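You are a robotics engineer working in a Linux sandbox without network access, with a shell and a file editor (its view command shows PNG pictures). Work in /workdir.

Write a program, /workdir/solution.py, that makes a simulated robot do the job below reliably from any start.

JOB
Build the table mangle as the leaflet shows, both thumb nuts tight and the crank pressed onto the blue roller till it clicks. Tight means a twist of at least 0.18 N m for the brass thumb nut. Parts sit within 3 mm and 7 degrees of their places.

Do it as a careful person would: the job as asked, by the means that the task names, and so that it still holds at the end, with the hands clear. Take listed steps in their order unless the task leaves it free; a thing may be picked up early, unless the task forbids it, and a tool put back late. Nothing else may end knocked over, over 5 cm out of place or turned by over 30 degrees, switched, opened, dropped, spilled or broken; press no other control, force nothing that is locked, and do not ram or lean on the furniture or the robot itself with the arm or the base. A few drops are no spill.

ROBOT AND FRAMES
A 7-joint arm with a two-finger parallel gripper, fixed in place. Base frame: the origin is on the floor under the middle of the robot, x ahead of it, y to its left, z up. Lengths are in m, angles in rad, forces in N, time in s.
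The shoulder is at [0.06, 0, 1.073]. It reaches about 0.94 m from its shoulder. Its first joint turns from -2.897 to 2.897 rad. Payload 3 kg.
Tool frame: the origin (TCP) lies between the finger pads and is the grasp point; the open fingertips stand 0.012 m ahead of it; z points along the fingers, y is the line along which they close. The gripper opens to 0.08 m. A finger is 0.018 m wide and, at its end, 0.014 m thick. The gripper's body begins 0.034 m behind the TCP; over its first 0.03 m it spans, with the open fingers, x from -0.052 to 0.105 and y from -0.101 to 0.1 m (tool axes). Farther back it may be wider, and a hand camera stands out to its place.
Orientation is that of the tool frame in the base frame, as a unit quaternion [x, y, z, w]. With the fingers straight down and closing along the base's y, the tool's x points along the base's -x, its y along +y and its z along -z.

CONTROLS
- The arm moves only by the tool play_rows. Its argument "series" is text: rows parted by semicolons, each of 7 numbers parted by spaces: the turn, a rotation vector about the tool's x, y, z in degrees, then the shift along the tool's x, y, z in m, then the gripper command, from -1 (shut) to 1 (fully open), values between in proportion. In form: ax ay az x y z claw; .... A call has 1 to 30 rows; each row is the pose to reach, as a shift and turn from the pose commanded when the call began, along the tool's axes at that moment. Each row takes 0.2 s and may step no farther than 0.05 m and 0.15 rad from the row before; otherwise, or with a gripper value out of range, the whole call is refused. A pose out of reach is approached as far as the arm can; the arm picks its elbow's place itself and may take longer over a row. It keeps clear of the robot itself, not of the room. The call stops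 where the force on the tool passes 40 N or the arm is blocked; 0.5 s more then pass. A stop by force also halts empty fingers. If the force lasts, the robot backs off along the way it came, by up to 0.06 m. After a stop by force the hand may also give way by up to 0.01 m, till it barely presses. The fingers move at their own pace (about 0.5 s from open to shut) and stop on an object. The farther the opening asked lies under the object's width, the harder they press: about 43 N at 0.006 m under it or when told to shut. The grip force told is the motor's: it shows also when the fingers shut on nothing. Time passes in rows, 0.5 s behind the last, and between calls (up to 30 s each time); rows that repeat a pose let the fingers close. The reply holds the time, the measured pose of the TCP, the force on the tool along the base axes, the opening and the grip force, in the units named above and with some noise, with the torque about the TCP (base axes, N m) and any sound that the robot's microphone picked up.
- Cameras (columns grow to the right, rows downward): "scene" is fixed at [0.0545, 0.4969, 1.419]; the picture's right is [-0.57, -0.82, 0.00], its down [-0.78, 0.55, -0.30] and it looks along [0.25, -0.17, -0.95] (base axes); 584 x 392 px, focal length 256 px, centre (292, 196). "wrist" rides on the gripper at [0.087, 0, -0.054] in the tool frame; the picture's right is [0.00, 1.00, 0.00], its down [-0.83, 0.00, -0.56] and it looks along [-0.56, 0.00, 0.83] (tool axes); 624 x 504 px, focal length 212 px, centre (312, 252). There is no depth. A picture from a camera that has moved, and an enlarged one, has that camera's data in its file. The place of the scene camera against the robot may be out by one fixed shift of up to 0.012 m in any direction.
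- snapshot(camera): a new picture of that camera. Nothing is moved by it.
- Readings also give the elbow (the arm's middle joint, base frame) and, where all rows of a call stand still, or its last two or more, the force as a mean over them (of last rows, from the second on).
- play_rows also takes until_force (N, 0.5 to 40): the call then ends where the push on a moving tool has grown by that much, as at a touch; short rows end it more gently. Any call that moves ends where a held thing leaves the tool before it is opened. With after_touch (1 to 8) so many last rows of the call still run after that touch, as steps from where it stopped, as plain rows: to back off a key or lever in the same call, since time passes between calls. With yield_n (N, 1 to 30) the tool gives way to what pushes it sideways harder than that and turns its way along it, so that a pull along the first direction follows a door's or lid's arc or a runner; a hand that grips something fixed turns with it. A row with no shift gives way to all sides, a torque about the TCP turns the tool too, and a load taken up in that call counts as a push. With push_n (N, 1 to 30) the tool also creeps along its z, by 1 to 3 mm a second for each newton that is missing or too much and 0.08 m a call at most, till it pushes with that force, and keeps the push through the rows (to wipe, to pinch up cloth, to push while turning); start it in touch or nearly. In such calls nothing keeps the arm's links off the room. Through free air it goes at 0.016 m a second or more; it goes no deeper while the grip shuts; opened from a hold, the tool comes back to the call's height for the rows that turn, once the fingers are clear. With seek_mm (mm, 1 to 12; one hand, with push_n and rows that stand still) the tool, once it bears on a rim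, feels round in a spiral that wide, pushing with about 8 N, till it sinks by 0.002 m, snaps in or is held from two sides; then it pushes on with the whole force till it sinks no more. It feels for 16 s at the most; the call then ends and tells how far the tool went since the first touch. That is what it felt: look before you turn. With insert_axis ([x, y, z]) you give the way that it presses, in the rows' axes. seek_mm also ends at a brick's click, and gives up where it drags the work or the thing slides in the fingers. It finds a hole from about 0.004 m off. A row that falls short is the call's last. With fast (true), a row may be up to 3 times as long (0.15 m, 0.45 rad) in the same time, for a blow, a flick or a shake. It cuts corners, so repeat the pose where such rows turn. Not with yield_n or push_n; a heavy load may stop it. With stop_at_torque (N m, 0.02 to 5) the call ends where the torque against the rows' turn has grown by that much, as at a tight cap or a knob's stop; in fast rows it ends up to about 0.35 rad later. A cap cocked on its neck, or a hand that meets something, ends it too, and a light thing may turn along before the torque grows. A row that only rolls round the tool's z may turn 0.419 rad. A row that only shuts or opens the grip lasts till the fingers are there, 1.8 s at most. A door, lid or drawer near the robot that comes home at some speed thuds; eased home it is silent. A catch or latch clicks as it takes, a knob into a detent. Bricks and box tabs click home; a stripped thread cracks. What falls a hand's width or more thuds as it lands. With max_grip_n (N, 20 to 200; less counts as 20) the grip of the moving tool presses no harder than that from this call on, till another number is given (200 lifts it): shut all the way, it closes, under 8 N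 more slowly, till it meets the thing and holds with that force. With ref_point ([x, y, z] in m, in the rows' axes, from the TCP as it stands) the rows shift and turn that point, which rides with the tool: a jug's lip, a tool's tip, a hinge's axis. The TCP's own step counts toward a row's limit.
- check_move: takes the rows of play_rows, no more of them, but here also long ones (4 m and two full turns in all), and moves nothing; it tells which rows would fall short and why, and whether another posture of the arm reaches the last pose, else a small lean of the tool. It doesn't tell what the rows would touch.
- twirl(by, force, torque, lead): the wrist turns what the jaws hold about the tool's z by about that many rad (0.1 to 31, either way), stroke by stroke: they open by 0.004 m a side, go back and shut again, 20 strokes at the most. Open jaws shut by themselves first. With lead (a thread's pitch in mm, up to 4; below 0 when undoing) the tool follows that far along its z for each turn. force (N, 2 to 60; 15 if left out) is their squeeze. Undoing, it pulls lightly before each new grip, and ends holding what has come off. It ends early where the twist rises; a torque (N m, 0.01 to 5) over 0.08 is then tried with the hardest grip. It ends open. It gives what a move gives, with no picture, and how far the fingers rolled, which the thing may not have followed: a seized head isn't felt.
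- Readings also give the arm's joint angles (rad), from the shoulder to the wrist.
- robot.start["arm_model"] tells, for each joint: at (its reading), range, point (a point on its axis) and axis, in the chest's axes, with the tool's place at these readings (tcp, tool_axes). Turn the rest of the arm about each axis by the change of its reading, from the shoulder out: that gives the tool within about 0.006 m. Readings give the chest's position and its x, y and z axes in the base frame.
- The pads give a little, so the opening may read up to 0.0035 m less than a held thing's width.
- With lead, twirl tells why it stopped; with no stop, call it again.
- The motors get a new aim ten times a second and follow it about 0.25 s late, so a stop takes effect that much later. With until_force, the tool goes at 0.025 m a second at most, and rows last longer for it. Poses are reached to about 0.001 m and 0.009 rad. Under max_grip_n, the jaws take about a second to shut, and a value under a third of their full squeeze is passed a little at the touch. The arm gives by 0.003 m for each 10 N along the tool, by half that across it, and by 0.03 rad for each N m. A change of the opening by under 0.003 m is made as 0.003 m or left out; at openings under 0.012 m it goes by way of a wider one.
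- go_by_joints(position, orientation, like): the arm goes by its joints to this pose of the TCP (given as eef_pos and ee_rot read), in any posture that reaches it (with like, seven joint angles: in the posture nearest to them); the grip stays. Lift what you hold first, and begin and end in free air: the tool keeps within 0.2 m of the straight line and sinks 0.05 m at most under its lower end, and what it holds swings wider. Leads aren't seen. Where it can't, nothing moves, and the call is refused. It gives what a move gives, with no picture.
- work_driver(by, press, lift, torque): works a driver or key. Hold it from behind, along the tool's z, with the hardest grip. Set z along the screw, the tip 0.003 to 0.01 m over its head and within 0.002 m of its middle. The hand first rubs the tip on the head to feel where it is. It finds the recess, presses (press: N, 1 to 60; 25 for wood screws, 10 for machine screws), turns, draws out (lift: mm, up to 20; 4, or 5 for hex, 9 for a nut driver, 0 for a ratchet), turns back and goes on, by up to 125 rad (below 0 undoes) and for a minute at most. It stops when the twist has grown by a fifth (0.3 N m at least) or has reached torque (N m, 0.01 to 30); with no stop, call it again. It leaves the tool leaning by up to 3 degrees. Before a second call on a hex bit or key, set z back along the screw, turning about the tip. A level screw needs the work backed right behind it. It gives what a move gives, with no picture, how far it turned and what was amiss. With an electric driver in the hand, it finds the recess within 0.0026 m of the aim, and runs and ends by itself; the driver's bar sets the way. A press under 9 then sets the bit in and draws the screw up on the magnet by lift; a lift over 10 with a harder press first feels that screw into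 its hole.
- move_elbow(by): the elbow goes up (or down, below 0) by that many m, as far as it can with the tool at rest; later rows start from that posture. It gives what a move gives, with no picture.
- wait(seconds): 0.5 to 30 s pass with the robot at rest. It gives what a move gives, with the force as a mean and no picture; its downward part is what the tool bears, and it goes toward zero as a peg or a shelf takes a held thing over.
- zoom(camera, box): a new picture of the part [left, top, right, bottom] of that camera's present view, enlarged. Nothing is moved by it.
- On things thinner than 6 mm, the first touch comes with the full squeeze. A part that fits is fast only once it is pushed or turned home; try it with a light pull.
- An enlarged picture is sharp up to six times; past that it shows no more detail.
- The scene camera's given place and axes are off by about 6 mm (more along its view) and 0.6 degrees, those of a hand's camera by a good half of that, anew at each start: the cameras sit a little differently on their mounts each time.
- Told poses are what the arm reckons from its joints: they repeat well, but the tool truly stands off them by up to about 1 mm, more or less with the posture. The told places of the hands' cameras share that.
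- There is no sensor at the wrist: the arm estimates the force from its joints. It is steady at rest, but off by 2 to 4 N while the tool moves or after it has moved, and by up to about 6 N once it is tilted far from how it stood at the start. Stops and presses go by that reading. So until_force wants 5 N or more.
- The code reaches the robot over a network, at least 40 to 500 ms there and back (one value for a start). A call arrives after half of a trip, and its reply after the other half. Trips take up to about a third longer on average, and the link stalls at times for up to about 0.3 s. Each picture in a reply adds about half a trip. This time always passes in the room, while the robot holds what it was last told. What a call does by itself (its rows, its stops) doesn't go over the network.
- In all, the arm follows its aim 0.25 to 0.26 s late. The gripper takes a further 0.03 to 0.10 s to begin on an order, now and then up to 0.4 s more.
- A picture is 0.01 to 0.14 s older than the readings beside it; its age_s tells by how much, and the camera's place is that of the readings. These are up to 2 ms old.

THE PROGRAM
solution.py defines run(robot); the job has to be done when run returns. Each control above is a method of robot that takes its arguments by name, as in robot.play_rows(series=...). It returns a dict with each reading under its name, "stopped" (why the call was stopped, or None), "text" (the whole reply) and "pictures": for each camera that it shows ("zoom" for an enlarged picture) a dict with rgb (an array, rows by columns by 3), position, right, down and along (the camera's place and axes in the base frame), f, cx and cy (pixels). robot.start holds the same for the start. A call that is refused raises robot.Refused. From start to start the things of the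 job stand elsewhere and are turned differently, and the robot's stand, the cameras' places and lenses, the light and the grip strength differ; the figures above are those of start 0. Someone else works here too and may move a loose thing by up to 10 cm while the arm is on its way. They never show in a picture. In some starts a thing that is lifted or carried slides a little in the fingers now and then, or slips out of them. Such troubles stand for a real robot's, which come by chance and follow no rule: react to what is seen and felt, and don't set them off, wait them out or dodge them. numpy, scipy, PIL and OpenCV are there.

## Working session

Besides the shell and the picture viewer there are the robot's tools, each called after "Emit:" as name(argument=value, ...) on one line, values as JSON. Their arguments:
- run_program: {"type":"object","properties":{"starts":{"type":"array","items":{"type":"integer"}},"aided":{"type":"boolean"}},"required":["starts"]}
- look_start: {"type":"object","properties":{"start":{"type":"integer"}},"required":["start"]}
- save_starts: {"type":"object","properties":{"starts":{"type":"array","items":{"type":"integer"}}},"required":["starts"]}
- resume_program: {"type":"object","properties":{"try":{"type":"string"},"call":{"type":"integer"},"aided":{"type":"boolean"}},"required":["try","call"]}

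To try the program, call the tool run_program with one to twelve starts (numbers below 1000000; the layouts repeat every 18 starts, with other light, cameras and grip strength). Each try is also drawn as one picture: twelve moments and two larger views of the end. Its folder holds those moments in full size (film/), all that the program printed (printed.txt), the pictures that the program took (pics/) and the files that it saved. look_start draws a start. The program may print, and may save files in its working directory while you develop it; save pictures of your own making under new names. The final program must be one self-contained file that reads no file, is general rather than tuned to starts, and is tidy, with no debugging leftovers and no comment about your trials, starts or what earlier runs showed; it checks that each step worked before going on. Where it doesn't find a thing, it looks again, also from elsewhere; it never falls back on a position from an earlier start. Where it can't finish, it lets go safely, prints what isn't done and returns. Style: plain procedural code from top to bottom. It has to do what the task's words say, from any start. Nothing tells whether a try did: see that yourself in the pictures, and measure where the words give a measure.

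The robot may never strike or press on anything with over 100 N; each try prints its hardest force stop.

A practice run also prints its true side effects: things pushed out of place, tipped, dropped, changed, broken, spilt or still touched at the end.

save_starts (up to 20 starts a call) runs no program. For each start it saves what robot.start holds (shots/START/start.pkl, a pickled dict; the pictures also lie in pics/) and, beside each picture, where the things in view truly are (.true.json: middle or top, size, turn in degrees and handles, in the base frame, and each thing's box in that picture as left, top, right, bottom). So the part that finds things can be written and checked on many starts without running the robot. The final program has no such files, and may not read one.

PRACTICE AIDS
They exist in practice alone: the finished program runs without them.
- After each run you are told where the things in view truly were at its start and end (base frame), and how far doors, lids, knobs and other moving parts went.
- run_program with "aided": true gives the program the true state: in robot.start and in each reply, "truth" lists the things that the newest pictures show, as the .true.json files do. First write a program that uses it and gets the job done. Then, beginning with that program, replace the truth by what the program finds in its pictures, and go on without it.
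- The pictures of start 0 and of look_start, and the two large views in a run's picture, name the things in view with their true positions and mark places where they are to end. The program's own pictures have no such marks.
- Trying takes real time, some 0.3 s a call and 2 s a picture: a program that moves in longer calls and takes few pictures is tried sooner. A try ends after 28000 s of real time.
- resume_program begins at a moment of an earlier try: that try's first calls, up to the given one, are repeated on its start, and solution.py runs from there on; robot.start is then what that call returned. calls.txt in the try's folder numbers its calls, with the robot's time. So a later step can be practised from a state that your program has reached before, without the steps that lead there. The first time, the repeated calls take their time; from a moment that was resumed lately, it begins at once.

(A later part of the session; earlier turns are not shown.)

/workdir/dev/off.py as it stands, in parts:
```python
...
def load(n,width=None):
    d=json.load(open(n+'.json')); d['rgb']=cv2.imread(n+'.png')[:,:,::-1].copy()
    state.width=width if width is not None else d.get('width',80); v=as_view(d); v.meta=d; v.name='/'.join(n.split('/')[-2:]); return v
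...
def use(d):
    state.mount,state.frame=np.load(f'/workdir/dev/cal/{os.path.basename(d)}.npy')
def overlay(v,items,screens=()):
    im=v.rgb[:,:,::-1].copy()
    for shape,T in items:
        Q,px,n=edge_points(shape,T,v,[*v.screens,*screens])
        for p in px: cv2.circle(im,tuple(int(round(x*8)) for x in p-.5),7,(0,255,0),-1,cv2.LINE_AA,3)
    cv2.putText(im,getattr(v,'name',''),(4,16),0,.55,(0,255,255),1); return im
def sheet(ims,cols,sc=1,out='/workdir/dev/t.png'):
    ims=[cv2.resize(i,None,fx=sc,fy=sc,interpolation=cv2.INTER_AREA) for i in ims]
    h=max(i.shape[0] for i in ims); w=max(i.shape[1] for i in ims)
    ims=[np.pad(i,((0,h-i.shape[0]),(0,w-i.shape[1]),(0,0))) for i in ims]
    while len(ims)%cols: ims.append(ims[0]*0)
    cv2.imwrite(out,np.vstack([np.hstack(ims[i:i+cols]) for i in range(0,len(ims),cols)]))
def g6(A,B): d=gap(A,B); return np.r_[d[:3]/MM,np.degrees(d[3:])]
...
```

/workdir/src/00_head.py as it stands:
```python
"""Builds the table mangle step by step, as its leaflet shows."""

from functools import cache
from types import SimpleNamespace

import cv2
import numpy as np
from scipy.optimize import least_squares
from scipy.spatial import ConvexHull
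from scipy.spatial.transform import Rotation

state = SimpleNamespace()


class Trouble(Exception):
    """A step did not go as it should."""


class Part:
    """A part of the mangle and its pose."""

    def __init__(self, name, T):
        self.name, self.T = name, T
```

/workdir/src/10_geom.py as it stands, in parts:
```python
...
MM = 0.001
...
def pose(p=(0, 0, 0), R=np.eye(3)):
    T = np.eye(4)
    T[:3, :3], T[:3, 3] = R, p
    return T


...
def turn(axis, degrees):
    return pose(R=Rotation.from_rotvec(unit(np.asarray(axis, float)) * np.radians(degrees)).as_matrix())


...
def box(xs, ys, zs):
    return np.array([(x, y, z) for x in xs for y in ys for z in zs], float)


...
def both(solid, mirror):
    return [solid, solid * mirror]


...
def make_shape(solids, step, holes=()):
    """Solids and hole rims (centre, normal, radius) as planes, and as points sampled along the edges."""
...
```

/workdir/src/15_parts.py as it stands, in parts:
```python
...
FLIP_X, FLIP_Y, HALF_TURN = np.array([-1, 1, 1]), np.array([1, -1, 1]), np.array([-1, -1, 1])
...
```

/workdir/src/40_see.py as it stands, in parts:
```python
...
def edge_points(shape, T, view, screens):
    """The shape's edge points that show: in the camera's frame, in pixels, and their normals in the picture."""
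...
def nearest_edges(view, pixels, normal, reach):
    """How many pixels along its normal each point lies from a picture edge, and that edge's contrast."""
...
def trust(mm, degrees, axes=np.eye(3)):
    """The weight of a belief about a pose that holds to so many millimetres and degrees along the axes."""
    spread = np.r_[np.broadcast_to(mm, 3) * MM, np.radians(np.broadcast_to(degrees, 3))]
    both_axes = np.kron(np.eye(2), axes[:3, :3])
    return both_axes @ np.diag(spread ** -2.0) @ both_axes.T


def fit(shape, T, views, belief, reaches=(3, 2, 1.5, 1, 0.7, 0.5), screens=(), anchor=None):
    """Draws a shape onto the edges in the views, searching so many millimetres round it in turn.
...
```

```bash
cd /workdir; cat src/70_grip.py src/80_build.py dev/devlib.py dev/t_aided.py dev/build.sh dev/off.py dev/sh.py dev/o_close.py
```

```text
# ---------------------------------------------------------------- taking hold of parts and putting them down

def around(count):
    return [turn(Z, 180 * k / count)[:3, 0] for k in range(count)]


def grip_spots(name):
    """Where a part can be gripped: (point, line of closing, width, tilts of the tool, cost), in its own frame."""
    slight, wide = (0, 8, 16, -8, -16, 26), (0, 10, -10, 15, -15, 25, -25, 35, 46)
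    if name in ("gutter", "plain roller", "blue roller", "top bar"):
        z, width = {"gutter": (18, 55.4), "top bar": (21, 13.4)}.get(name, (0, 38))
        return [((x, 0, z), Y, width, slight, abs(x) / 5) for x in (0, 12, -12, 22, -22, 31, -31)]
    if name.endswith("bearing"):
        return [((0, y, 7), X, 23, wide, abs(y)) for y in (0, 3, -3)] + [((0, 0, 7), Y, 27.8, wide, 30)]
    if name == "spring":
        return [((0, 0, z), axis, 17.6, wide, cost) for z, cost in ((18, 0), (12, 10)) for axis in around(8)]
    if name == "thumb nut":
        return [((0, 0, 10.5), turn(Z, 15)[:3, :3] @ axis, 25.1, wide, 0) for axis in around(6)]
    if name == "crank":
        return [((x, 0, 0), Y, 22, (16, 22, 28, -16, -22, -28), 5 - x) for x in (1, 3, 5)]
    return [((0, 0, 53), Y, 43.8, slight, 0)]


def squared_up(held, point, axis):
    """How a part lies in the hand once the jaws have closed on it along an axis through a point."""
    across = held[:3, :3] @ axis
    spot = apply(held, np.array(point) * MM)
    straight = Rotation.align_vectors([Y * np.sign(across[1])], [across])[0].as_matrix()
    return pose(spot * [1, 0, 1], straight) @ pose(-spot) @ held


def grips(part):
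    """Ways to take a part as it lies, the plainest first."""
    found = []
    for point, axis, width, tilts, cost in grip_spots(part.name):
        across = part.T[:3, :3] @ axis
        if abs(across[2]) > 0.55:
            continue
        for side in 90, -90:
            for tilt in tilts:
                tool = pose(apply(part.T, np.array(point) * MM)) @ pointing_down(heading(across) + side, tilt)
                tips = apply(tool, hand_shapes(round(width + 6))[0]["corners"])
                tool = pose([0, 0, max(0, (ground_at(tips) - tips[:, 2]).max() + 1.5 * MM)]) @ tool
                found.append(SimpleNamespace(tool=tool, point=point, axis=axis, width=width,
                                             held=squared_up(inv(tool) @ part.T, point, axis),
                                             cost=cost + abs(tilt) / 4 + 20 * abs(across[2])))
    joints, margins = elbow_up([(grip.tool, raised(grip.tool, HOVER)) for grip in found])
    for grip, q in zip(found, joints[::2]):
        grip.cost += abs(q[6] - 0.8)
    return sorted((grip for grip, margin in zip(found, margins.reshape(-1, 2)) if margin.min() > 0.08),
                  key=lambda grip: grip.cost)


HOVER = 38


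def pick_room(part, grip):
    """Sets how far the jaws open for a grip, and gives the hand's clearance on the way down to it."""
    room, grip.opening = max((min(min(hand_room(raised(grip.tool, up), grip.width + 2 * play, part)
                                      for up in (0, 12)), play), grip.width + 2 * play) for play in (7, 4))
    return room


def best_of(options, room_for, enough):
    """The option with the least cost, where each millimetre of room short of enough costs dearly."""
    best, least = None, np.inf
    for option in options:
        if option.cost >= least:
            break
        room = room_for(option)
        cost = option.cost + 6 * max(0, enough - room)
        if room > 1.5 and cost < least:
            best, least = option, cost
    return best


def seat_for(held, width, step):
    """The step's place, among its like turns, that leaves the hand most room, and that room."""
    best = None, -1
    tools = [[state.frame @ pose(step.way * back * MM) @ seat @ inv(held) for back in (0, -step.depth / 2, -step.depth)]
             for seat in step.seats]
    joints, margins = elbow_up(tools)
    for seat, path, q, margin in zip(step.seats, tools, joints[::3], margins.reshape(-1, 3)):
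        if margin.min() > 0.08 and tilt_of(-path[0][:3, 2]) < 40:
            room = min(hand_room(tool, width + 6) for tool in path)
            room = min(room, 8) - 0.1 * abs(q[6] - 0.8)
            best = max(best, (seat, room), key=lambda option: option[1])
    return best


def plan_grip(part, step):
    """A grip in which the part can be put in its place."""
    def room_for(grip):
        room = pick_room(part, grip)
        return min(room, seat_for(grip.held, grip.width, step)[1]) if room > 1.5 else room

    return best_of(grips(part), room_for, 5)


def check_again(part):
    """A last look from just above; sets the part's pose right, or tells that it is no longer there."""
    view = photo(extent(part.name, part.T), 5)
    T, share, _ = fit(SHAPES[part.name], part.T, [view], trust((1.5, 1.5, 0.7), (0.5, 0.5, 2)), screens=standing(part))
    log('hover fit %.2f' % share, g6(T, part.T)); show(view, part.name, T)  # dev
    if share < 0.45 or distance(T, part.T)[0] > 4:
        raise Trouble("the %s is no longer where it was" % part.name)
    moved, part.T = T @ inv(part.T), T
    return moved


def look_in_hand():
    """Measures how the part lies between the fingers."""
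    held = state.held
    view = photo(extent(held.name, state.tool @ held.T), 5)
    belief = trust((2, 0.2, 2), (0.6, 6, 0.6), view.tool)
    screens = standing()
    result = fit(SHAPES[held.name], view.tool @ held.T, [view], belief, screens=screens)
    guesses = [view.tool @ shift(x, 0, z) @ turn(Y, a) @ held.T for x in (-3, 0, 3) for z in (0, 3) for a in (-9, 0, 9)]
    other = best_fit(SHAPES[held.name], guesses, [view], belief, (3, 2, 1.5, 1, 0.7, 0.5), screens)
    T, share, _ = other if other[1] > result[1] + 0.05 else result
    log('in hand %.2f/%.2f w %.1f' % (result[1], other[1], state.width), g6(inv(view.tool) @ T, held.T)); show(view, held.name, T)  # dev
    if share < 0.35:
        raise Trouble("the %s does not lie in the hand as it should" % held.name)
    held.T = inv(view.tool) @ T


def pick(part, grip):
    state.opening = grip.opening
    travel(raised(grip.tool, HOVER))
    tool = check_again(part) @ grip.tool
    move(raised(tool, HOVER - 8), step=15)
    if feel(tool[:3, 3] - state.tool[:3, 3], 8) > 1.5:
        move(raised(state.aim, HOVER), step=15)
        raise Trouble("the fingers met something beside the %s" % part.name)
    set_opening(0)
    log('gripped w %.1f of %.1f F' % (state.width, grip.width), state.force.round(1), g6(state.tool, tool))  # dev
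    if not -4 < state.width - grip.width < 2.5:
        set_opening(grip.opening)
        move(raised(state.aim, HOVER), step=15)
        raise Trouble("the jaws did not close on the %s" % part.name)
    state.loose.remove(part)
    state.held = SimpleNamespace(name=part.name, width=grip.width,
                                 T=squared_up(inv(state.tool) @ part.T, grip.point, grip.axis))
    move(raised(state.aim, HOVER), step=8)
    look_in_hand()


def let_go(play=3):
    """Opens the jaws a little; gives the part as it was left."""
    part = Part(state.held.name, state.tool @ state.held.T)
    set_opening(state.held.width + 2 * play)
    state.held = None
    return part

# ---------------------------------------------------------------- the leaflet's steps

def step_for(name, place, turns, depth, early=0.0, way=-Z):
    """A step: the part's place in the frame, its like turns there, how far before it the way in begins,
    and how far before it the part is let go."""
    seats = [pose(-way * early * MM) @ place @ T for T in turns]
    return SimpleNamespace(name=name, place=place, seats=seats, depth=depth, early=early, way=way)


TWO_WAYS = [np.eye(4), turn(Z, 180)]
ANY_WAY = [turn(Z, yaw) for yaw in range(0, 360, 15)]
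ENDS = -1, 1
STEPS = [
    step_for("gutter", shift(z=12), TWO_WAYS, 130),
    *[step_for("brass bearing", shift(s * UPRIGHT_X, 0, 30), TWO_WAYS, 42, 67) for s in ENDS],
    step_for("plain roller", shift(z=51), TWO_WAYS, 100),
    step_for("blue roller", shift(z=89), TWO_WAYS[:1], 62),
    *[step_for("black bearing", shift(s * UPRIGHT_X, 0, 96), TWO_WAYS, 43) for s in ENDS],
    *[step_for("spring", shift(s * UPRIGHT_X, 0, 110), ANY_WAY, 29) for s in ENDS],
    step_for("top bar", shift(z=POST_TOP), TWO_WAYS, 30),
    *[step_for("thumb nut", shift(s * UPRIGHT_X, -s * STUD_Y, 142), ANY_WAY, 8, 14) for s in ENDS],
    step_for("crank", shift(124.5, 0, 89), [turn(X, 0), turn(X, 180)], 21, way=-X),
]


def frame_from_here(points):
    """The frame's pose as the hand's camera sees it round the points, free of the arm's own errors."""
    view = photo(apply(state.frame, points * MM), 6)
    screens = [(SHAPES[part.name], part.T) for part in state.built]
    if state.held:
        screens.append((SHAPES[state.held.name], view.tool @ state.held.T))
    centre = pose(points.mean(0) * MM)
    T, share, _ = fit(FRAME, state.frame, [view], trust(0.7, 0.1), (2.5, 2, 1.5, 1, 0.7, 0.7), screens)
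    log('frame here %.2f' % share, g6(inv(state.frame) @ T @ centre, centre)); show(view, FRAME, T)  # dev
    return T if share > 0.4 else state.frame


def line_up(step, back):
    """Brings the held part to its way in, so many millimetres before its seat; gives the tool's pose at the seat."""
    seat, room = seat_for(state.held.T, state.held.width, step)
    log('seat room %.1f' % room)  # dev
    if room < 1:
        raise Trouble("the hand has no room to put the %s in as it holds it" % step.name)
    before = pose(-step.way * back * MM) @ seat
    travel(state.frame @ before @ inv(state.held.T))
    look_in_hand()
    x = step.place[0, 3] / MM
    frame = frame_from_here(box((x - 15, x + 15) if x else (-110, 110), (-30, 30), (90, 160) if x else (10, 160)))
    settle(frame @ before @ inv(state.held.T))
    return frame @ seat @ inv(state.held.T)


def lower_in(step):
    """Lets the held part down into its place and leaves it there."""
    seated = line_up(step, step.depth)
    beyond = 0 if step.early else 1.5
    left = feel(raised(seated, -beyond)[:3, 3] - state.tool[:3, 3], 7) - beyond
    log('short by %.1f' % left, g6(inv(state.frame) @ state.tool, inv(state.frame) @ seated))  # dev
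    if left > 2.5:
        move(raised(state.aim, step.depth - left), step=10)
        raise Trouble("the %s did not go in" % step.name)
    part = let_go()
    move(raised(state.aim, step.depth), step=15)
    state.built.append(Part(step.name, raised(part.T, -step.early)))

# ---- dev helpers
import json, os
np.set_printoptions(precision=2, suppress=True, linewidth=190)
TRUTH = []; SHOWN = []
NAME = {'mangle gutter':'gutter','drive roller':'blue roller','coil spring':'spring','mangle top bar':'top bar','brass thumb nut':'thumb nut','black roller crank':'crank'}
def g6(A, B): d = gap(A, B); return np.r_[d[:3] / MM, np.degrees(d[3:])]
def log(*a):
    with open('log.txt', 'a') as f: print('[%d]' % getattr(state, 'calls', 0), *a, file=f)
def show(view, shape, T):
    im = view.rgb[:, :, ::-1].copy()
    for p in edge_points(SHAPES[shape] if isinstance(shape, str) else shape, T, view, view.screens)[1]:
        cv2.circle(im, tuple(int(round(x * 8)) for x in p - .5), 7, (0, 255, 0), -1, cv2.LINE_AA, 3)
    cv2.imwrite('s%03d.jpg' % state.calls, im)
def keep_view(v, name, **extra):
    cv2.imwrite(name + '.png', v.rgb[:, :, ::-1])
    json.dump(dict(position=v.told[:3,3].tolist(), right=v.told[:3,0].tolist(), down=v.told[:3,1].tolist(), along=v.told[:3,2].tolist(), f=v.f, cx=v.centre[0], cy=v.centre[1], width=state.width, **extra), open(name + '.json', 'w'))
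def checkpoint():
    import pickle
    d = {k: getattr(state, k) for k in ('mount','frame','aim','opening','focal','arm','shoulder','grey','calls') if hasattr(state, k)}
    d.update(built=[(p.name, p.T) for p in state.built], loose=[(p.name, p.T) for p in state.loose], held=state.held)
    pickle.dump(d, open('cp%03d.pkl' % state.calls, 'wb')); log('CHECKPOINT')
class Spy:
    def __init__(s, r): s.r = r; s.start = r.start; s.Refused = r.Refused; state.calls = 0; s.eat(r.start)
    def eat(s, rep):
        for t in rep.get('truth') or []:
            n = NAME.get(t['name'], t['name'])
            TRUTH[:] = [u for u in TRUTH if not (u['n'] == n and (n not in SMALL or np.linalg.norm(np.subtract(u['centre'], t['centre'])) < .01))] + [dict(t, n=n, call=state.calls)]
        return rep
    def __getattr__(s, n):
        def f(**k):
            state.calls += 1; rep = s.eat(getattr(s.r, n)(**k))
            with open('replies.txt', 'a') as g: print(state.calls, n, {a: b for a, b in k.items() if a != 'series'}, rep['text'].replace('\n', ' | ') if n != 'zoom' else '', file=g)
            return rep
        return f
def true_pose(t):
    n = t['n']; R = turn(Z, t['yaw'] + (90 if 'roller' in n else 0))
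    return pose(np.array(t['centre']) - R[:3, :3] @ middle_of(n), R[:3, :3])
def begin(robot):
    state.robot = robot; note(robot.start); state.aim = state.tool; state.opening = FULL_OPENING; state.mount = np.eye(4)
    state.built, state.loose, state.held = [], [], None
    if 'arm_model' in robot.start and 'wrist' in robot.start.get('pictures', {}):
        state.focal = robot.start['pictures']['wrist']['f']
        state.arm = {k: np.array(v) for k, v in robot.start['arm_model'].items()}; state.arm['chest'] = np.array(robot.start['chest position']); state.shoulder = state.arm['chest'] + state.arm['point'][0]
def run(robot):
    robot = Spy(robot); begin(robot); state.debug = 0
    find_frame()
    V = survey_views(); state.grey = board_colour(V[1])
    for i, v in enumerate(V): keep_view(v, 'wide%d' % i)
    json.dump(TRUTH, open('truth.json', 'w')); np.save('cal.npy', [state.mount, state.frame])
    state.loose = [Part(t['n'], true_pose(t)) for t in TRUTH if t['n'] in SHAPES]
    try:
        for step in STEPS[:10]:
            checkpoint(); log('=====', step.name)
            part = [p for p in state.loose if p.name == step.name][0]
            spot = apply(part.T, middle_of(part.name))
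            views = look_at(spot, 24 if step.name in SMALL else 125, part)
            T, e, c = recognise(step.name, usual_turns(step.name), spot, 10, views, standing(part))
            log('seen %.2f %.2f' % (e, c), g6(T, part.T)); show(views[1], part.name, T); part.T = T
            grip = plan_grip(part, step)
            log('grip', grip.point, 'tilt %.0f' % tilt_of(-grip.tool[:3, 2]), grip.opening)
            pick(part, grip)
            lower_in(step)
        checkpoint()
    except Trouble as e: log('TROUBLE', e); print(e)
    travel(state.frame @ shift(0, -90, 220) @ pointing_down(-90)); v = photo(apply(state.frame, FRAME['corners'])); keep_view(v, 'end')
    for t in TRUTH:
        if t['n'] in SHAPES and t['call'] == state.calls: log(t['n'], in_frame(t['centre']).round(1), t['tilt'], round((t['yaw'] - heading(state.frame[:, 0]) + 180) % 360 - 180))
#!/bin/sh
cd /workdir; cat src/[0-8]*.py dev/devlib.py "$@" > solution.py; python -c "import solution"
import sys,json,glob,os,time,pickle
for f in sorted(glob.glob('/workdir/src/[0-8]*.py')): exec(compile(open(f).read(),f,'exec'))
np.set_printoptions(precision=2,suppress=True,linewidth=190)
_s=pickle.load(open('/workdir/shots/0/start.pkl','rb'))
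state.arm={k:np.array(v) for k,v in _s['arm_model'].items()}; state.arm['chest']=np.array(_s['chest position']); state.shoulder=state.arm['chest']+state.arm['point'][0]
state.mount=np.eye(4); state.focal=212
def load(n,width=None):
    d=json.load(open(n+'.json')); d['rgb']=cv2.imread(n+'.png')[:,:,::-1].copy()
    state.width=width if width is not None else d.get('width',80); v=as_view(d); v.meta=d; v.name='/'.join(n.split('/')[-2:]); return v
def true_frame(d):
    f=[t for t in json.load(open(d+'/truth.json')) if 'frame' in t['name']][0]
    return pose([*f['centre'][:2],.729])@turn(Z,f['yaw'])@shift(0,9,0)
def use(d):
    state.mount,state.frame=np.load(f'/workdir/dev/cal/{os.path.basename(d)}.npy')
def overlay(v,items,screens=()):
    im=v.rgb[:,:,::-1].copy()
    for shape,T in items:
        Q,px,n=edge_points(shape,T,v,[*v.screens,*screens])
        for p in px: cv2.circle(im,tuple(int(round(x*8)) for x in p-.5),7,(0,255,0),-1,cv2.LINE_AA,3)
    cv2.putText(im,getattr(v,'name',''),(4,16),0,.55,(0,255,255),1); return im
def sheet(ims,cols,sc=1,out='/workdir/dev/t.png'):
    ims=[cv2.resize(i,None,fx=sc,fy=sc,interpolation=cv2.INTER_AREA) for i in ims]
    h=max(i.shape[0] for i in ims); w=max(i.shape[1] for i in ims)
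    ims=[np.pad(i,((0,h-i.shape[0]),(0,w-i.shape[1]),(0,0))) for i in ims]
    while len(ims)%cols: ims.append(ims[0]*0)
    cv2.imwrite(out,np.vstack([np.hstack(ims[i:i+cols]) for i in range(0,len(ims),cols)]))
def g6(A,B): d=gap(A,B); return np.r_[d[:3]/MM,np.degrees(d[3:])]
NAME={'mangle gutter':'gutter','drive roller':'blue roller','coil spring':'spring','mangle top bar':'top bar','brass thumb nut':'thumb nut','black roller crank':'crank'}
def truths(d):
    out=[]
    for t in json.load(open(d+'/truth.json')):
        n=NAME.get(t['name'],t['name'])
        if n in SHAPES: out.append((n,np.array(t['centre']),t))
    return out
def mosaic(d,i):
    a,b=load(f'{d}/survey{i}0'),load(f'{d}/survey{i}1'); f=a.f*.75
    def span(v): return (np.array([[0,0],[624,504]])-v.centre)/v.f
    lo=np.minimum(span(a)[0],span(b)[0]); hi=np.maximum(span(a)[1],span(b)[1]); lo[0]=max(span(a)[0,0],span(b)[0,0]); hi[0]=min(span(a)[1,0],span(b)[1,0])
    size=((hi-lo)*f).astype(int); g=np.stack(np.meshgrid(np.arange(size[0]),np.arange(size[1])),-1)+.5; flat=g/f+lo
    im=sample(a.rgb,flat*a.f+a.centre); pb=flat*b.f+b.centre; m=inside(b,pb,0)&~inside(a,flat*a.f+a.centre,0); im[m]=sample(b.rgb,pb)[m]
    state.width=80; v=as_view(dict(a.meta,rgb=im,f=f,cx=-lo[0]*f,cy=-lo[1]*f)); v.name=f'{d[-2:]}/{i}'; return v
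import sys,glob,subprocess
# usage: sh.py rundir first last [cols scale]
d,a,b=sys.argv[1],int(sys.argv[2]),int(sys.argv[3])
fs=[f for f in sorted(glob.glob(d+'/s[0-9]*.jpg')) if a<=int(f.split('/')[-1][1:-4])<=b]
subprocess.run(['python','dev/tile.py','dev/t.png',*(sys.argv[4:6] or ['3','0.8']),'0',*fs])
exec(open('/workdir/dev/off.py').read())
state.debug=0; rng=np.random.default_rng(0); R={}; ims=[]
want=sys.argv[1].split(',')
for d in sorted(glob.glob('data/*')):
    use(d); state.grey=board_colour(mosaic(d,1))
    for f in sorted(glob.glob(d+'/close*.json')):
        v=load(f[:-5]); t=v.meta['truth']; n=NAME.get(t['name'],t['name'])
        if not any(w in n for w in want) or t['tilt'] not in (0,89) and not('roller' in n): continue
        c=np.array(t['centre']); spot=c+np.r_[rng.normal(0,.003,2),0]
        G=search(SHAPES[n],[resting(n,T,spot) for T in usual_turns(n)],v,1 if n in SMALL else 2,10,3)
        if not G: continue
        T,sh,H=best_fit(SHAPES[n],G,[v],trust((6,6,.3),(.1,.1,8)) if n!='crank' else trust((6,6,1),(3,3,8)),(3,2.5,2,1.5,1,.7,.5,.5),[(FRAME,state.frame)])
        e=(apply(T,middle_of(n))-c)/MM; R.setdefault(n,[]).append((sh,colour_share(n,v,T),np.linalg.norm(e[:2]),e[2]))
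        ims.append((n,sh,overlay(v,[(SHAPES[n],T)])))
for n,r in R.items():
    r=np.array(r); print('%-14s'%n,len(r),'share',np.percentile(r[:,0],[0,10,50,100]),'col',np.percentile(r[:,1],[0,10,50]),'exy',np.percentile(r[:,2],[50,90,100]),'ez',np.percentile(r[:,3],[0,50,100]))
out=[]
for n in R:
    L=sorted([x for x in ims if x[0]==n],key=lambda x:x[1]); out+=[L[0][2],L[1][2],L[len(L)//2][2]]
sheet(out,3,1)
```

View /workdir/start0/pics/000_scene.png

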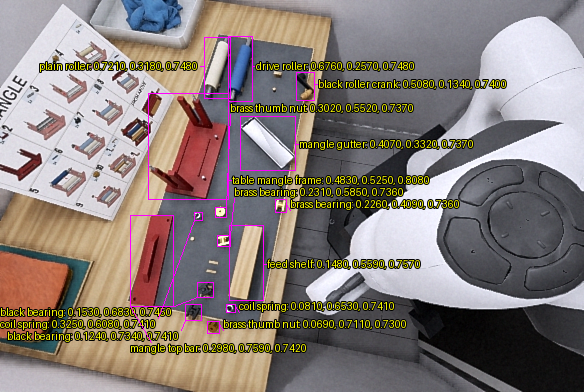

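```bash
cd /workdir; export OMP_NUM_THREADS=1; python dev/o_close.py gutter; cat runs/012_start7/log.txt; ls runs/012_start7
```

```text
gutter         15 share [0.47 0.49 0.59 0.81] col [0.93 0.96 0.99] exy [2.38 5.74 6.09] ez [-0.95 -0.26  0.59]
[2] overview 0 0.9228661345173432
[12] calibrated [0.86 0.86 0.82 0.74 0.8 ] chi 13 [ 1.71  2.31 -0.69 -0.45  0.06  0.1 ]
[18] CHECKPOINT
[18] ===== gutter
[22] seen 0.59 1.00 [   0.39   -1.69   -0.25    2.08    3.24 -177.99]
[22] grip (22, 0, 18) tilt 0 69.4
[24] hover fit 0.54 [ 0.44  0.26 -0.36 -0.36  0.43 -0.84]
[26] feel 29.6 left 0.3 F [-0.3 -1.7  0.5] None
[27] gripped w 55.4 of 55.4 F [-0.3 -1.6  0.4] [ 0.61 -0.31  0.35 -0.05 -0.19  0.05]
[29] in hand 0.77/0.77 w 55.4 [-3.81 -0.06  0.69 -0.09  1.05  0.69]
[29] seat room -1.0
[29] TROUBLE the hand has no room to put the gutter in as it holds it
[31] gutter [   0.1 -110.4  208.7] 1 -91
[31] plain roller [315.1  12.9  18.7] 90 -88
[31] blue roller [326.3 -61.9  18.7] 90 -92
[31] brass bearing [-311.6 -188.7    6.7] 0 -58
[31] black bearing [-303.  -104.5   11.7] 0 -83
[31] spring [-169.7  -62.3   11.7] 0 0
[31] brass bearing [  35.6 -255.8    6.7] 0 180
[31] black bearing [-132.3 -147.6   11.7] 0 157
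[31] spring [-375.9 -232.8   11.7] 0 -64
[31] top bar [-245.7   54.5   12.7] 0 0
[31] feed shelf [-229.8 -180.3   27.7] 0 -90
[31] thumb nut [-366.7  -64.6    7.7] 0 178
[31] thumb nut [-101.4 -259.1    7.7] 0 34
[31] crank [ 266.5 -190.9    9.7] 89 88
cal.npy
calls.txt
cp018.pkl
end.json
end.png
film
film.png
log.txt
pics
printed.txt
replies.txt
s022.jpg
s024.jpg
s029.jpg
solution.py
truth.json
wide0.json
wide0.png
wide1.json
wide1.png
wide2.json
wide2.png
```

View /workdir/dev/t.png

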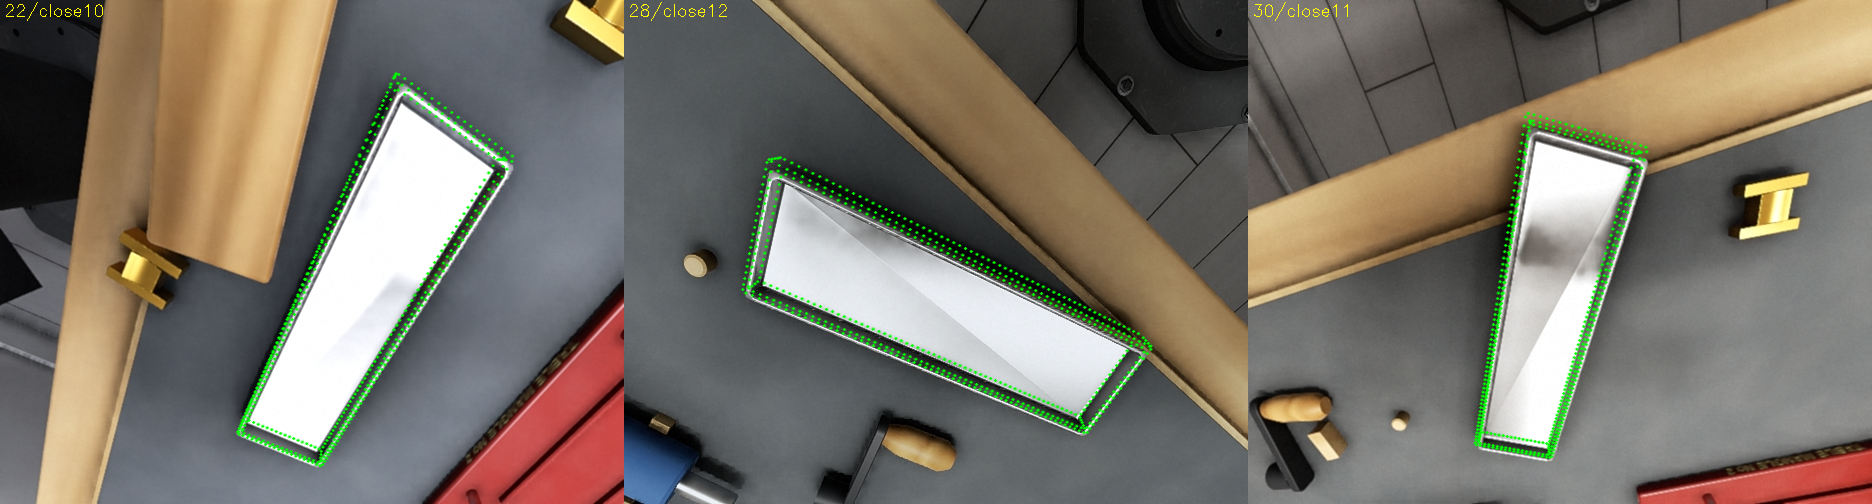

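```bash
cd /workdir; python - <<'E'
import cv2,numpy as np
a=cv2.imread('data/28/close12.png')[130:450,90:560]; a=cv2.resize(a,None,fx=2,fy=2,interpolation=cv2.INTER_CUBIC)
b=cv2.imread('runs/012_start7/end.png'); c=cv2.imread('runs/012_start7/s029.jpg')
b=cv2.resize(b,(793,640)); 
cv2.imwrite('dev/t.png',np.hstack([a,b]))
E
ls runs/012_start7/pics runs/008_start7 | head -80
```

```text
runs/008_start7:
bar0.json
bar0.png
bar1.json
bar1.png
bar2.json
bar2.png
bar3.json
bar3.png
brass0.json
brass0.png
brass1.json
brass1.png
brass2.json
brass2.png
brass3.json
brass3.png
brass4.json
brass4.png
calls.txt
crank0.json
crank0.png
crank1.json
crank1.png
crank2.json
crank2.png
crank3.json
crank3.png
crank4.json
crank4.png
drive0.json
drive0.png
drive1.json
drive1.png
drive2.json
drive2.png
drive3.json
drive3.png
drive4.json
drive4.png
driveend1.json
driveend1.png
driveend2.json
driveend2.png
driveend3.json
driveend3.png
driveend4.json
driveend4.png
driveend5.json
driveend5.png
film
film.png
fing24.json
fing24.png
fing50.json
fing50.png
fing80.json
fing80.png
gutter0.json
gutter0.png
gutter1.json
gutter1.png
gutter2.json
gutter2.png
gutter3.json
gutter3.png
nut0.json
nut0.png
nut1.json
nut1.png
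nut2.json
nut2.png
nut3.json
nut3.png
pics
plain0.json
plain0.png
plain1.json
plain1.png
plain2.json
```

View /workdir/dev/t.png

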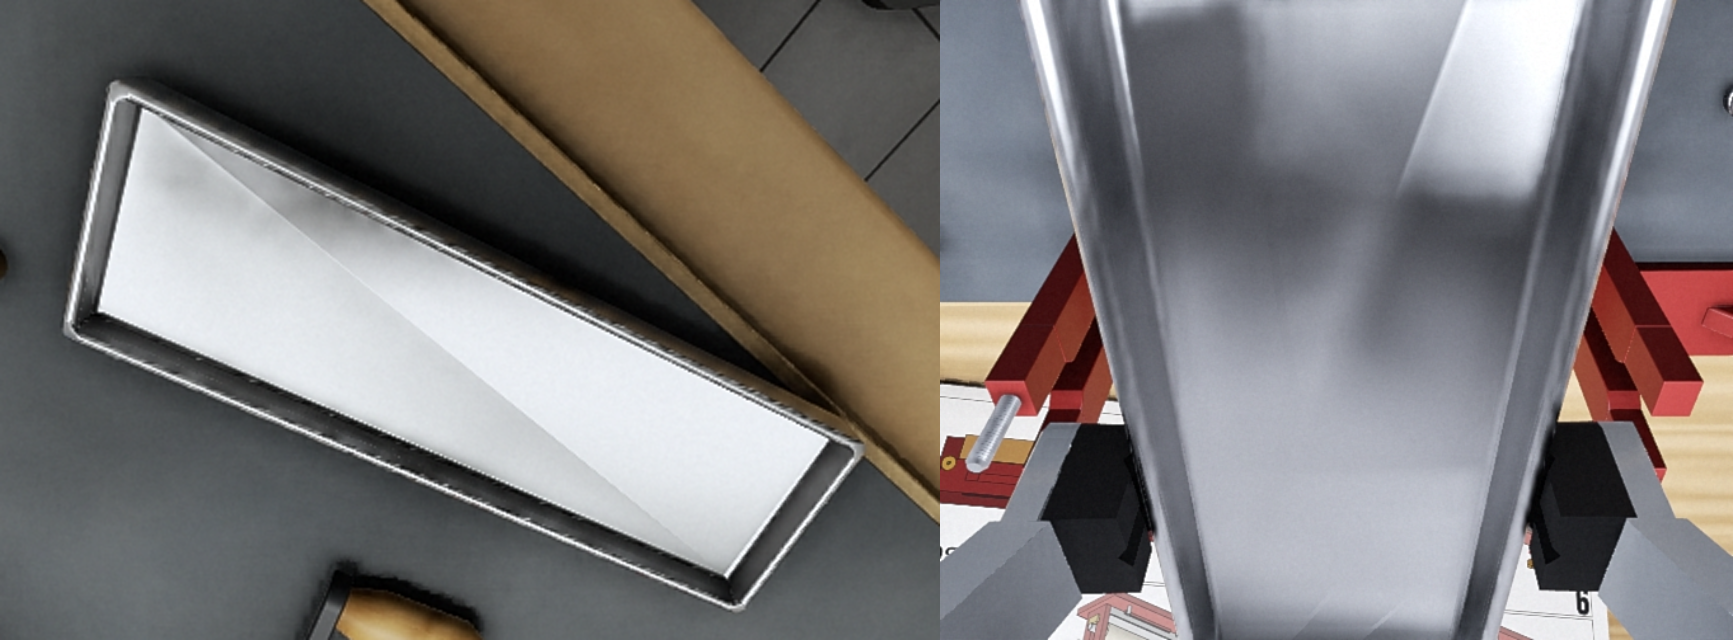

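```bash
cd /workdir; cat dev/meas.py; cat dev/tile.py; python dev/tile.py dev/t.png 2 1 0 runs/008_start7/gutter[0-3].png
```

```text
import sys,json,glob
exec(open('/workdir/src/00_head.py').read()); exec(open('/workdir/src/10_geom.py').read())
np.set_printoptions(precision=2,suppress=True,linewidth=170)
def load(n):
    d={k:(np.array(v) if isinstance(v,list) else v) for k,v in json.load(open(n+'.json')).items()}
    d['rgb']=cv2.imread(n+'.png')[:,:,::-1].copy()
    d['told']=pose(d['position'],Rotation.from_matrix(np.c_[d['right'],d['down'],d['along']]).as_matrix())
    d['img']=cv2.GaussianBlur(d['rgb'].astype(np.float32),(0,0),0.8); d['name']=n.split('/')[-1]
    return d
def sample(img,uv):
    uv=(uv-0.5).astype(np.float32)
    return cv2.remap(img,uv[...,0],uv[...,1],cv2.INTER_LINEAR,borderMode=cv2.BORDER_REPLICATE)
def offsets(img,uv,nrm,reach):
    s=np.arange(-reach-2,reach+3); tan=np.c_[-nrm[:,1],nrm[:,0]]
    line=uv[:,None]+s[None,:,None]*nrm[:,None]
    prof=sum(sample(img,line+k*tan[:,None]) for k in(-2,0,2))/3
    g=np.linalg.norm(prof[:,2:]-prof[:,:-2],axis=2)/2
    a,b,c=g[:,:-2],g[:,1:-1],g[:,2:]; s=s[2:-2]
    lev=prof[:,2:-2].mean(2)+25
    sc=((b>=a)&(b>c))*np.minimum(b/lev,0.15)*np.exp(-0.5*(s/(0.6*reach))**2)
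    k=sc.argmax(1); i=np.arange(len(k)); a,b,c=a[i,k],b[i,k],c[i,k]
    return s[k]+np.clip(0.5*(a-c)/np.minimum(a-2*b+c,-1e-6),-.5,.5), b/lev[i,k]*(sc[i,k]>0)
def observe(shape,T,v,C,reach_mm,screens=()):
    idx=seen_edges(shape,T,C[:3,3],screens)
    P=apply(T,shape['p'][idx]); Q=apply(inv(C),P); t=shape['along'][idx]@T[:3,:3].T@C[:3,:3]
    uv=Q[:,:2]/Q[:,2:]*v['f']+[v['cx'],v['cy']]
    h,w=v['img'].shape[:2]; ok=(Q[:,2]>.02)&(uv[:,0]>5)&(uv[:,1]>5)&(uv[:,0]<w-5)&(uv[:,1]<h-5)
    idx,P,Q,t,uv=idx[ok],P[ok],Q[ok],t[ok],uv[ok]
    if len(idx)<3: return None
    d=unit(t[:,:2]-Q[:,:2]/Q[:,2:]*t[:,2:]); n=np.c_[-d[:,1],d[:,0]]
    reach=int(max(3,reach_mm*MM*v['f']/np.median(Q[:,2])))
    off,g=offsets(v['img'],uv,n,reach)
    G=np.c_[n,-(n*Q[:,:2]).sum(1)/Q[:,2]]*(v['f']/Q[:,2:])   # d px / d cam point
    return dict(idx=idx,P=P,Q=Q,uv=uv,n=n,off=off,g=g,G=G,Gw=G@C[:3,:3].T,reach=reach)
def bundle(shape,T,views,M,reaches,mount=True,st_sig=(0.4e-3,np.radians(.06)),groups=None,prior=(1,1,1,1,1,1),ST=None,screens=None):
    keys=[tuple(np.round(v['position'],2)) for v in views]; st=[]; sid=[]
    for v in views:
        for i,u in enumerate(st):
            if distance(u,v['told'])[0]<1 and distance(u,v['told'])[1]<.3: sid.append(i);break
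        else: st.append(v['told']); sid.append(len(st)-1)
    D=np.zeros((len(st),6)) if ST is None else ST
    ng=0 if groups is None else groups.shape[2]; n=12+6*len(st)+ng; T0=T
    for it,rm in enumerate(reaches):
        H=np.zeros((n,n)); b=np.zeros(n); obs=[]
        for v,s in zip(views,sid):
            C=nudge(v['told'],D[s])@M
            o=observe(shape,T,v,C,rm,screens(v,C) if screens else ()); obs.append(o)
            if o is None: continue
            o['C']=C
            J=np.zeros((len(o['idx']),n))
            J[:,:3]=o['Gw']; J[:,3:6]=np.cross(o['P']-T[:3,3],o['Gw'])
            J[:,6:9]=-o['G']; J[:,9:12]=-np.cross(o['Q'],o['G'])
            J[:,12+6*s:15+6*s]=-o['Gw']; J[:,15+6*s:18+6*s]=-np.cross(o['P']-C[:3,3],o['Gw'])
            if ng: J[:,-ng:]=np.einsum('ij,ijk->ik',o['Gw']@T[:3,:3],groups[o['idx']])
            w=np.clip(o['g']/0.05,0,1)*(o['g']>0.012)/(1+(o['off']/(0.4*o['reach']))**2)/2**2
            H+=J.T@(J*w[:,None]); b+=J.T@(w*o['off'])
        sig=np.r_[prior,[4e-3]*3+[np.radians(.5)]*3 if mount else [1e-7]*6,np.tile([st_sig[0]]*3+[st_sig[1]]*3,len(st))]
        e=np.r_[gap(T,T0),gap(M,np.eye(4)) if mount else np.zeros(6),D.ravel()]
        if ng: sig=np.r_[sig,[2e-3 if it==len(reaches)-1 else 1e-8]*ng]; e=np.r_[e,np.zeros(ng)]
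        d=np.linalg.solve(H+np.diag(sig**-2.),b-e/sig**2)
        if not(ng and it==len(reaches)-1):
            T=nudge(T,d[:6]); M=M@nudge(np.eye(4),d[6:12]); D=D+d[12:12+6*len(st)].reshape(-1,6)
    cov=np.sqrt(np.diag(np.linalg.inv(H+np.diag(sig**-2.))))
    return dict(T=T,M=M,D=D,obs=obs,dg=d[-ng:]/MM if ng else None,sg=cov[-ng:]/MM if ng else None,cov=cov)
def draw(v,o):
    im=v['rgb'][:,:,::-1].copy()
    if o is not None:
        for uv,n,off,g in zip(o['uv'],o['n'],o['off'],o['g']):
            c=(0,255,0) if g>0.012 and abs(off)<1.5 else (0,0,255) if g<=0.012 else (255,0,255)
            cv2.circle(im,tuple(int(round(x*8)) for x in uv-.5),8,c,-1,cv2.LINE_AA,3)
    cv2.putText(im,v['name'],(4,16),0,.5,(0,255,255),1); return im
def sheet(ims,cols,sc=1,out='/workdir/dev/t.png'):
    ims=[cv2.resize(i,None,fx=sc,fy=sc,interpolation=cv2.INTER_AREA) for i in ims]
    while len(ims)%cols: ims.append(ims[0]*0)
    cv2.imwrite(out,np.vstack([np.hstack(ims[i:i+cols]) for i in range(0,len(ims),cols)]))
def dims_fit(build,dims,step,T,views,M,free,rounds=4,first=(4,3,2,1.5,1,1),fine=(1,.7,.7),**kw):
    "build(dims)->(solids,holes); derivative of the sample points by re-solving on the perturbed solids"
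    D=None
    for r in range(rounds):
        so,ho=build(dims); shape=make_shape(so,step,ho); groups=np.zeros((len(shape['p']),3,len(free)))
        V=np.vstack(so)*MM
        # each sample lies on a segment between two vertices
        seg=[]; k0=0
        for s in so:
            pts=s*MM
            for a,b,n1,n2 in hull_of(pts)[1]:
                seg.append((k0+np.abs(pts-a).sum(1).argmin(),k0+np.abs(pts-b).sum(1).argmin()))
            k0+=len(s)
        seg=np.array(seg); A,B=V[seg[:,0]],V[seg[:,1]]; L=B-A
        own=[];fr=[];dist=[]
        for p in shape['p']:
            t=np.clip(((p-A)*L).sum(1)/(L*L).sum(1),0,1); dd=np.linalg.norm(A+t[:,None]*L-p,axis=1); j=dd.argmin(); own.append(j);fr.append(t[j]);dist.append(dd[j])
        own=np.array(own);fr=np.array(fr)[:,None];hole=np.array(dist)>1e-6
        for g,k in enumerate(free):
            d2=dict(dims); d2[k]+=0.01; so2,ho2=build(d2); dV=(np.vstack(so2)*MM-V)/(0.01*MM)
            groups[:,:,g]=dV[seg[own,0]]*(1-fr)+dV[seg[own,1]]*fr
            for i in np.flatnonzero(hole):
                j=np.argmin([np.linalg.norm(shape['p'][i]/MM-h[0]) for h in ho]); sp=unit(shape['p'][i]/MM-ho[j][0])
                groups[i,:,g]=((np.array(ho2[j][0])-ho[j][0])+(ho2[j][2]-ho[j][2])*sp)/0.01
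        res=bundle(shape,T,views,M,first if r==0 else fine,groups=groups,ST=D,**kw); T,M,D=res['T'],res['M'],res['D']
        for k,d in zip(free,res['dg']): dims[k]+=d
    print(' '.join(f"{k}={dims[k]:.2f}({s:.2f})" for k,s in zip(free,res['sg'])))
    res['shape']=shape
    return res
import sys,cv2,numpy as np
# usage: tile.py out cols scale flip files...
out,cols,sc,flip=sys.argv[1],int(sys.argv[2]),float(sys.argv[3]),int(sys.argv[4])
ims=[]
for f in sys.argv[5:]:
    i=cv2.imread(f)
    if flip: i=i[::-1,::-1].copy()
    i=cv2.resize(i,None,fx=sc,fy=sc,interpolation=cv2.INTER_AREA if sc<1 else cv2.INTER_CUBIC)
    cv2.putText(i,f.split('/')[-1][:-4],(4,16),0,0.5,(0,255,255),1)
    ims.append(i)
h=max(i.shape[0] for i in ims);w=max(i.shape[1] for i in ims)
rows=(len(ims)+cols-1)//cols
M=np.zeros((rows*h,cols*w,3),np.uint8)
for k,i in enumerate(ims): M[k//cols*h:k//cols*h+i.shape[0],k%cols*w:k%cols*w+i.shape[1]]=i
cv2.imwrite(out,M)
```

View /workdir/dev/t.png

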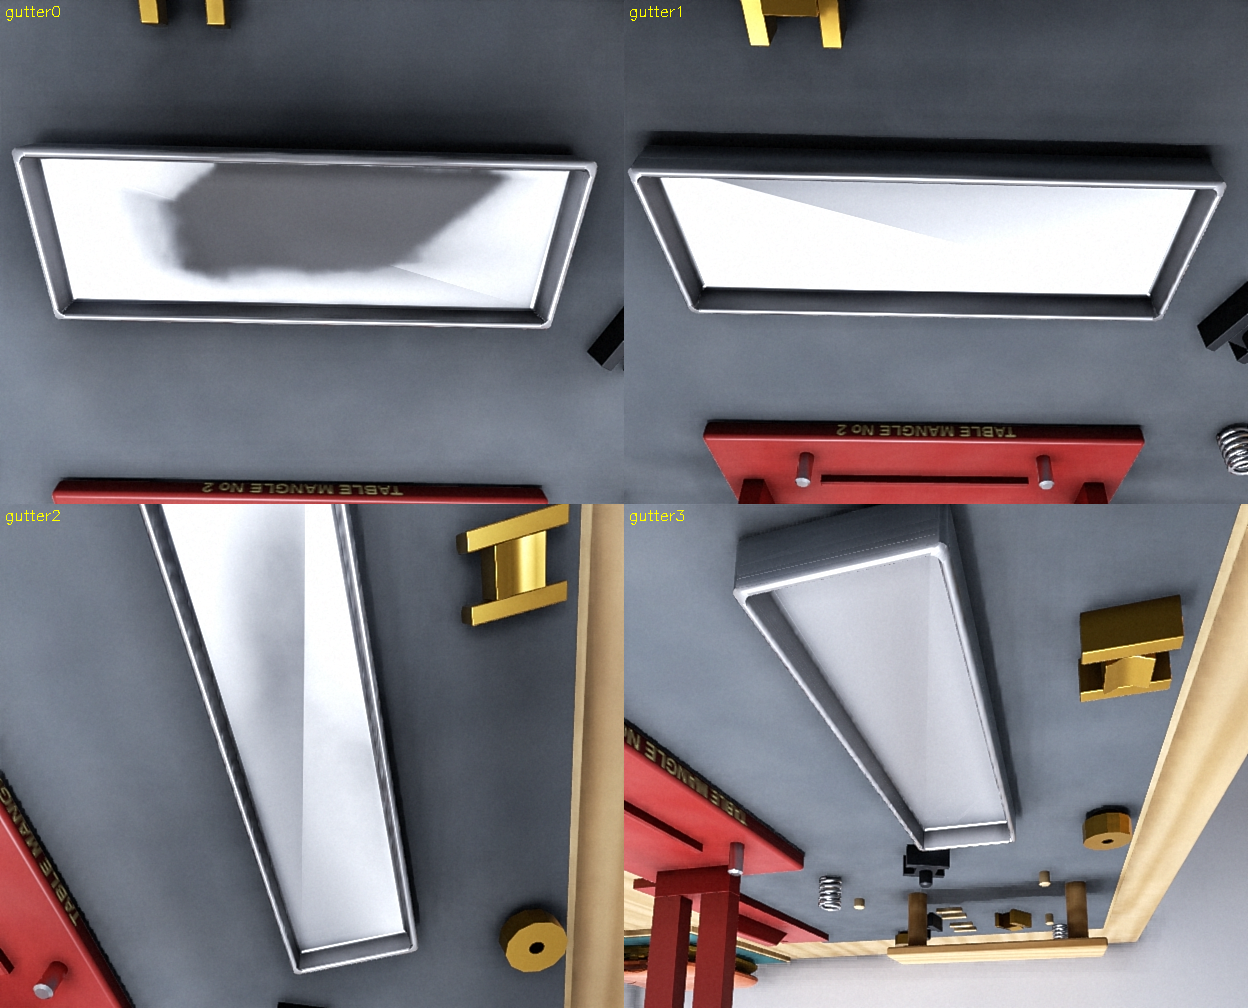

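```bash
cd /workdir; export OMP_NUM_THREADS=1; cat > dev/o_gut.py <<'E'
exec(open('/workdir/dev/off.py').read())
from scipy.optimize import minimize
def build(p):
    ai,bi,zf,zt,ao,bo=p
    s=make_shape([box((-ao,ao),(-bo,bo),(0,zf)),*both(box((-ao,ao),(bi,bo),(zf,zt)),FLIP_Y),*both(box((ai,ao),(-bi,bi),(zf,zt)),FLIP_X)],3)
    keep=(s['p'][:,2]>.0005)&(np.abs(s['along'][:,2])<.5)
    for k in('p','along','n1','n2','sharp'): s[k]=s[k][keep]
    s['sharp']=s['p'][:,2]<.008
    return s
data=[]
for d in sorted(glob.glob('data/*')):
    use(d)
    for f in sorted(glob.glob(d+'/close*.json')):
        t=json.load(open(f))['truth']
        if 'gutter' in t['name']:
            v=load(f[:-5]); data.append(([v],pose([*t['centre'][:2],state.frame[2,3]])@turn(Z,t['yaw']),t))
state.mount,state.frame=np.load('runs/012_start7/cal.npy')
t=[t for t in json.load(open('runs/012_start7/truth.json')) if t['n']=='gutter'][0]
for i in range(4): data.append(([load('runs/008_start7/gutter%d'%i)],pose([*t['centre'][:2],state.frame[2,3]])@turn(Z,t['yaw']),t))
def ev(p,show=False):
    s=build(p); tot=0; ims=[]
    for V,T0,t in data:
        T,sh,_=fit(s,T0,V,trust((1,1,.3),(.1,.1,1)),(2,1.5,1,1))
        Q,px,n=edge_points(s,T,V[0],V[0].screens); per=V[0].f*MM/np.median(Q[:,2])
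        off,c=nearest_edges(V[0],px,n,max(3,int(2*per)))
        tot+=(np.clip(c/.1,0,1)*np.exp(-.5*(off/per/.5)**2)).mean()
        if show: print(V[0].name,'%.2f'%sh,g6(T,T0),t['tilt']); ims.append(overlay(V[0],[(s,T)]))
    if show: sheet(ims[:3]+ims[-3:],3,1)
    return -tot/len(data)
p=np.array([89,25,2.2,15.8,92,28])
r=minimize(ev,p,method='Nelder-Mead',options=dict(maxfev=250,initial_simplex=np.vstack([p,p+np.eye(6)*.8])))
print(r.x,r.fun); ev(r.x,True)
E
python dev/o_gut.py
```

```text
[88.61 24.18  3.47 14.46 92.05 27.91] -0.839518002186718
18/close11 0.85 [ 1.02  0.09  0.25  0.02 -0.    0.38] 0
19/close12 0.84 [-0.09  0.32 -0.07  0.01  0.01  0.14] 0
20/close10 0.97 [-0.68 -0.06 -0.38  0.01  0.03 -0.14] 0
21/close11 0.91 [ 0.72 -0.88  0.18  0.03  0.01  0.48] 0
22/close10 0.97 [ 0.52 -0.5   0.   -0.02 -0.   -0.16] 0
23/close11 0.94 [ 0.33 -0.6  -0.03 -0.01 -0.01 -0.1 ] 0
24/close11 0.94 [-0.51  0.8   0.15  0.01  0.03  0.09] 0
25/close10 0.86 [-0.04 -0.28 -0.59 -0.05  0.02  0.13] 0
26/close11 0.96 [-0.11 -0.6   0.    0.03 -0.04 -0.  ] 0
27/close10 0.94 [ 0.15 -0.19 -0.4  -0.03 -0.01 -0.43] 0
28/close12 0.97 [ 0.16 -0.02 -0.01  0.04 -0.05 -0.27] 0
29/close11 0.96 [ 0.23  0.1   0.04  0.   -0.    0.06] 0
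30/close11 0.94 [-0.2  -0.27 -0.16 -0.01 -0.02  0.2 ] 0
33/close10 0.97 [-1.22  0.11 -0.39 -0.04 -0.    0.08] 0
34/close11 0.89 [-0.24 -0.68  0.07  0.04 -0.04 -0.1 ] 0
008_start7/gutter0 0.89 [-0.02 -0.09  0.15 -0.02 -0.07  0.05] 0
008_start7/gutter1 0.85 [ 0.45 -0.19  0.17 -0.   -0.19  0.03] 0
008_start7/gutter2 0.74 [ 1.03  0.47 -0.42 -0.01 -0.01 -0.11] 0
008_start7/gutter3 0.74 [-0.09 -0.3  -0.12  0.01  0.01  0.04] 0
```

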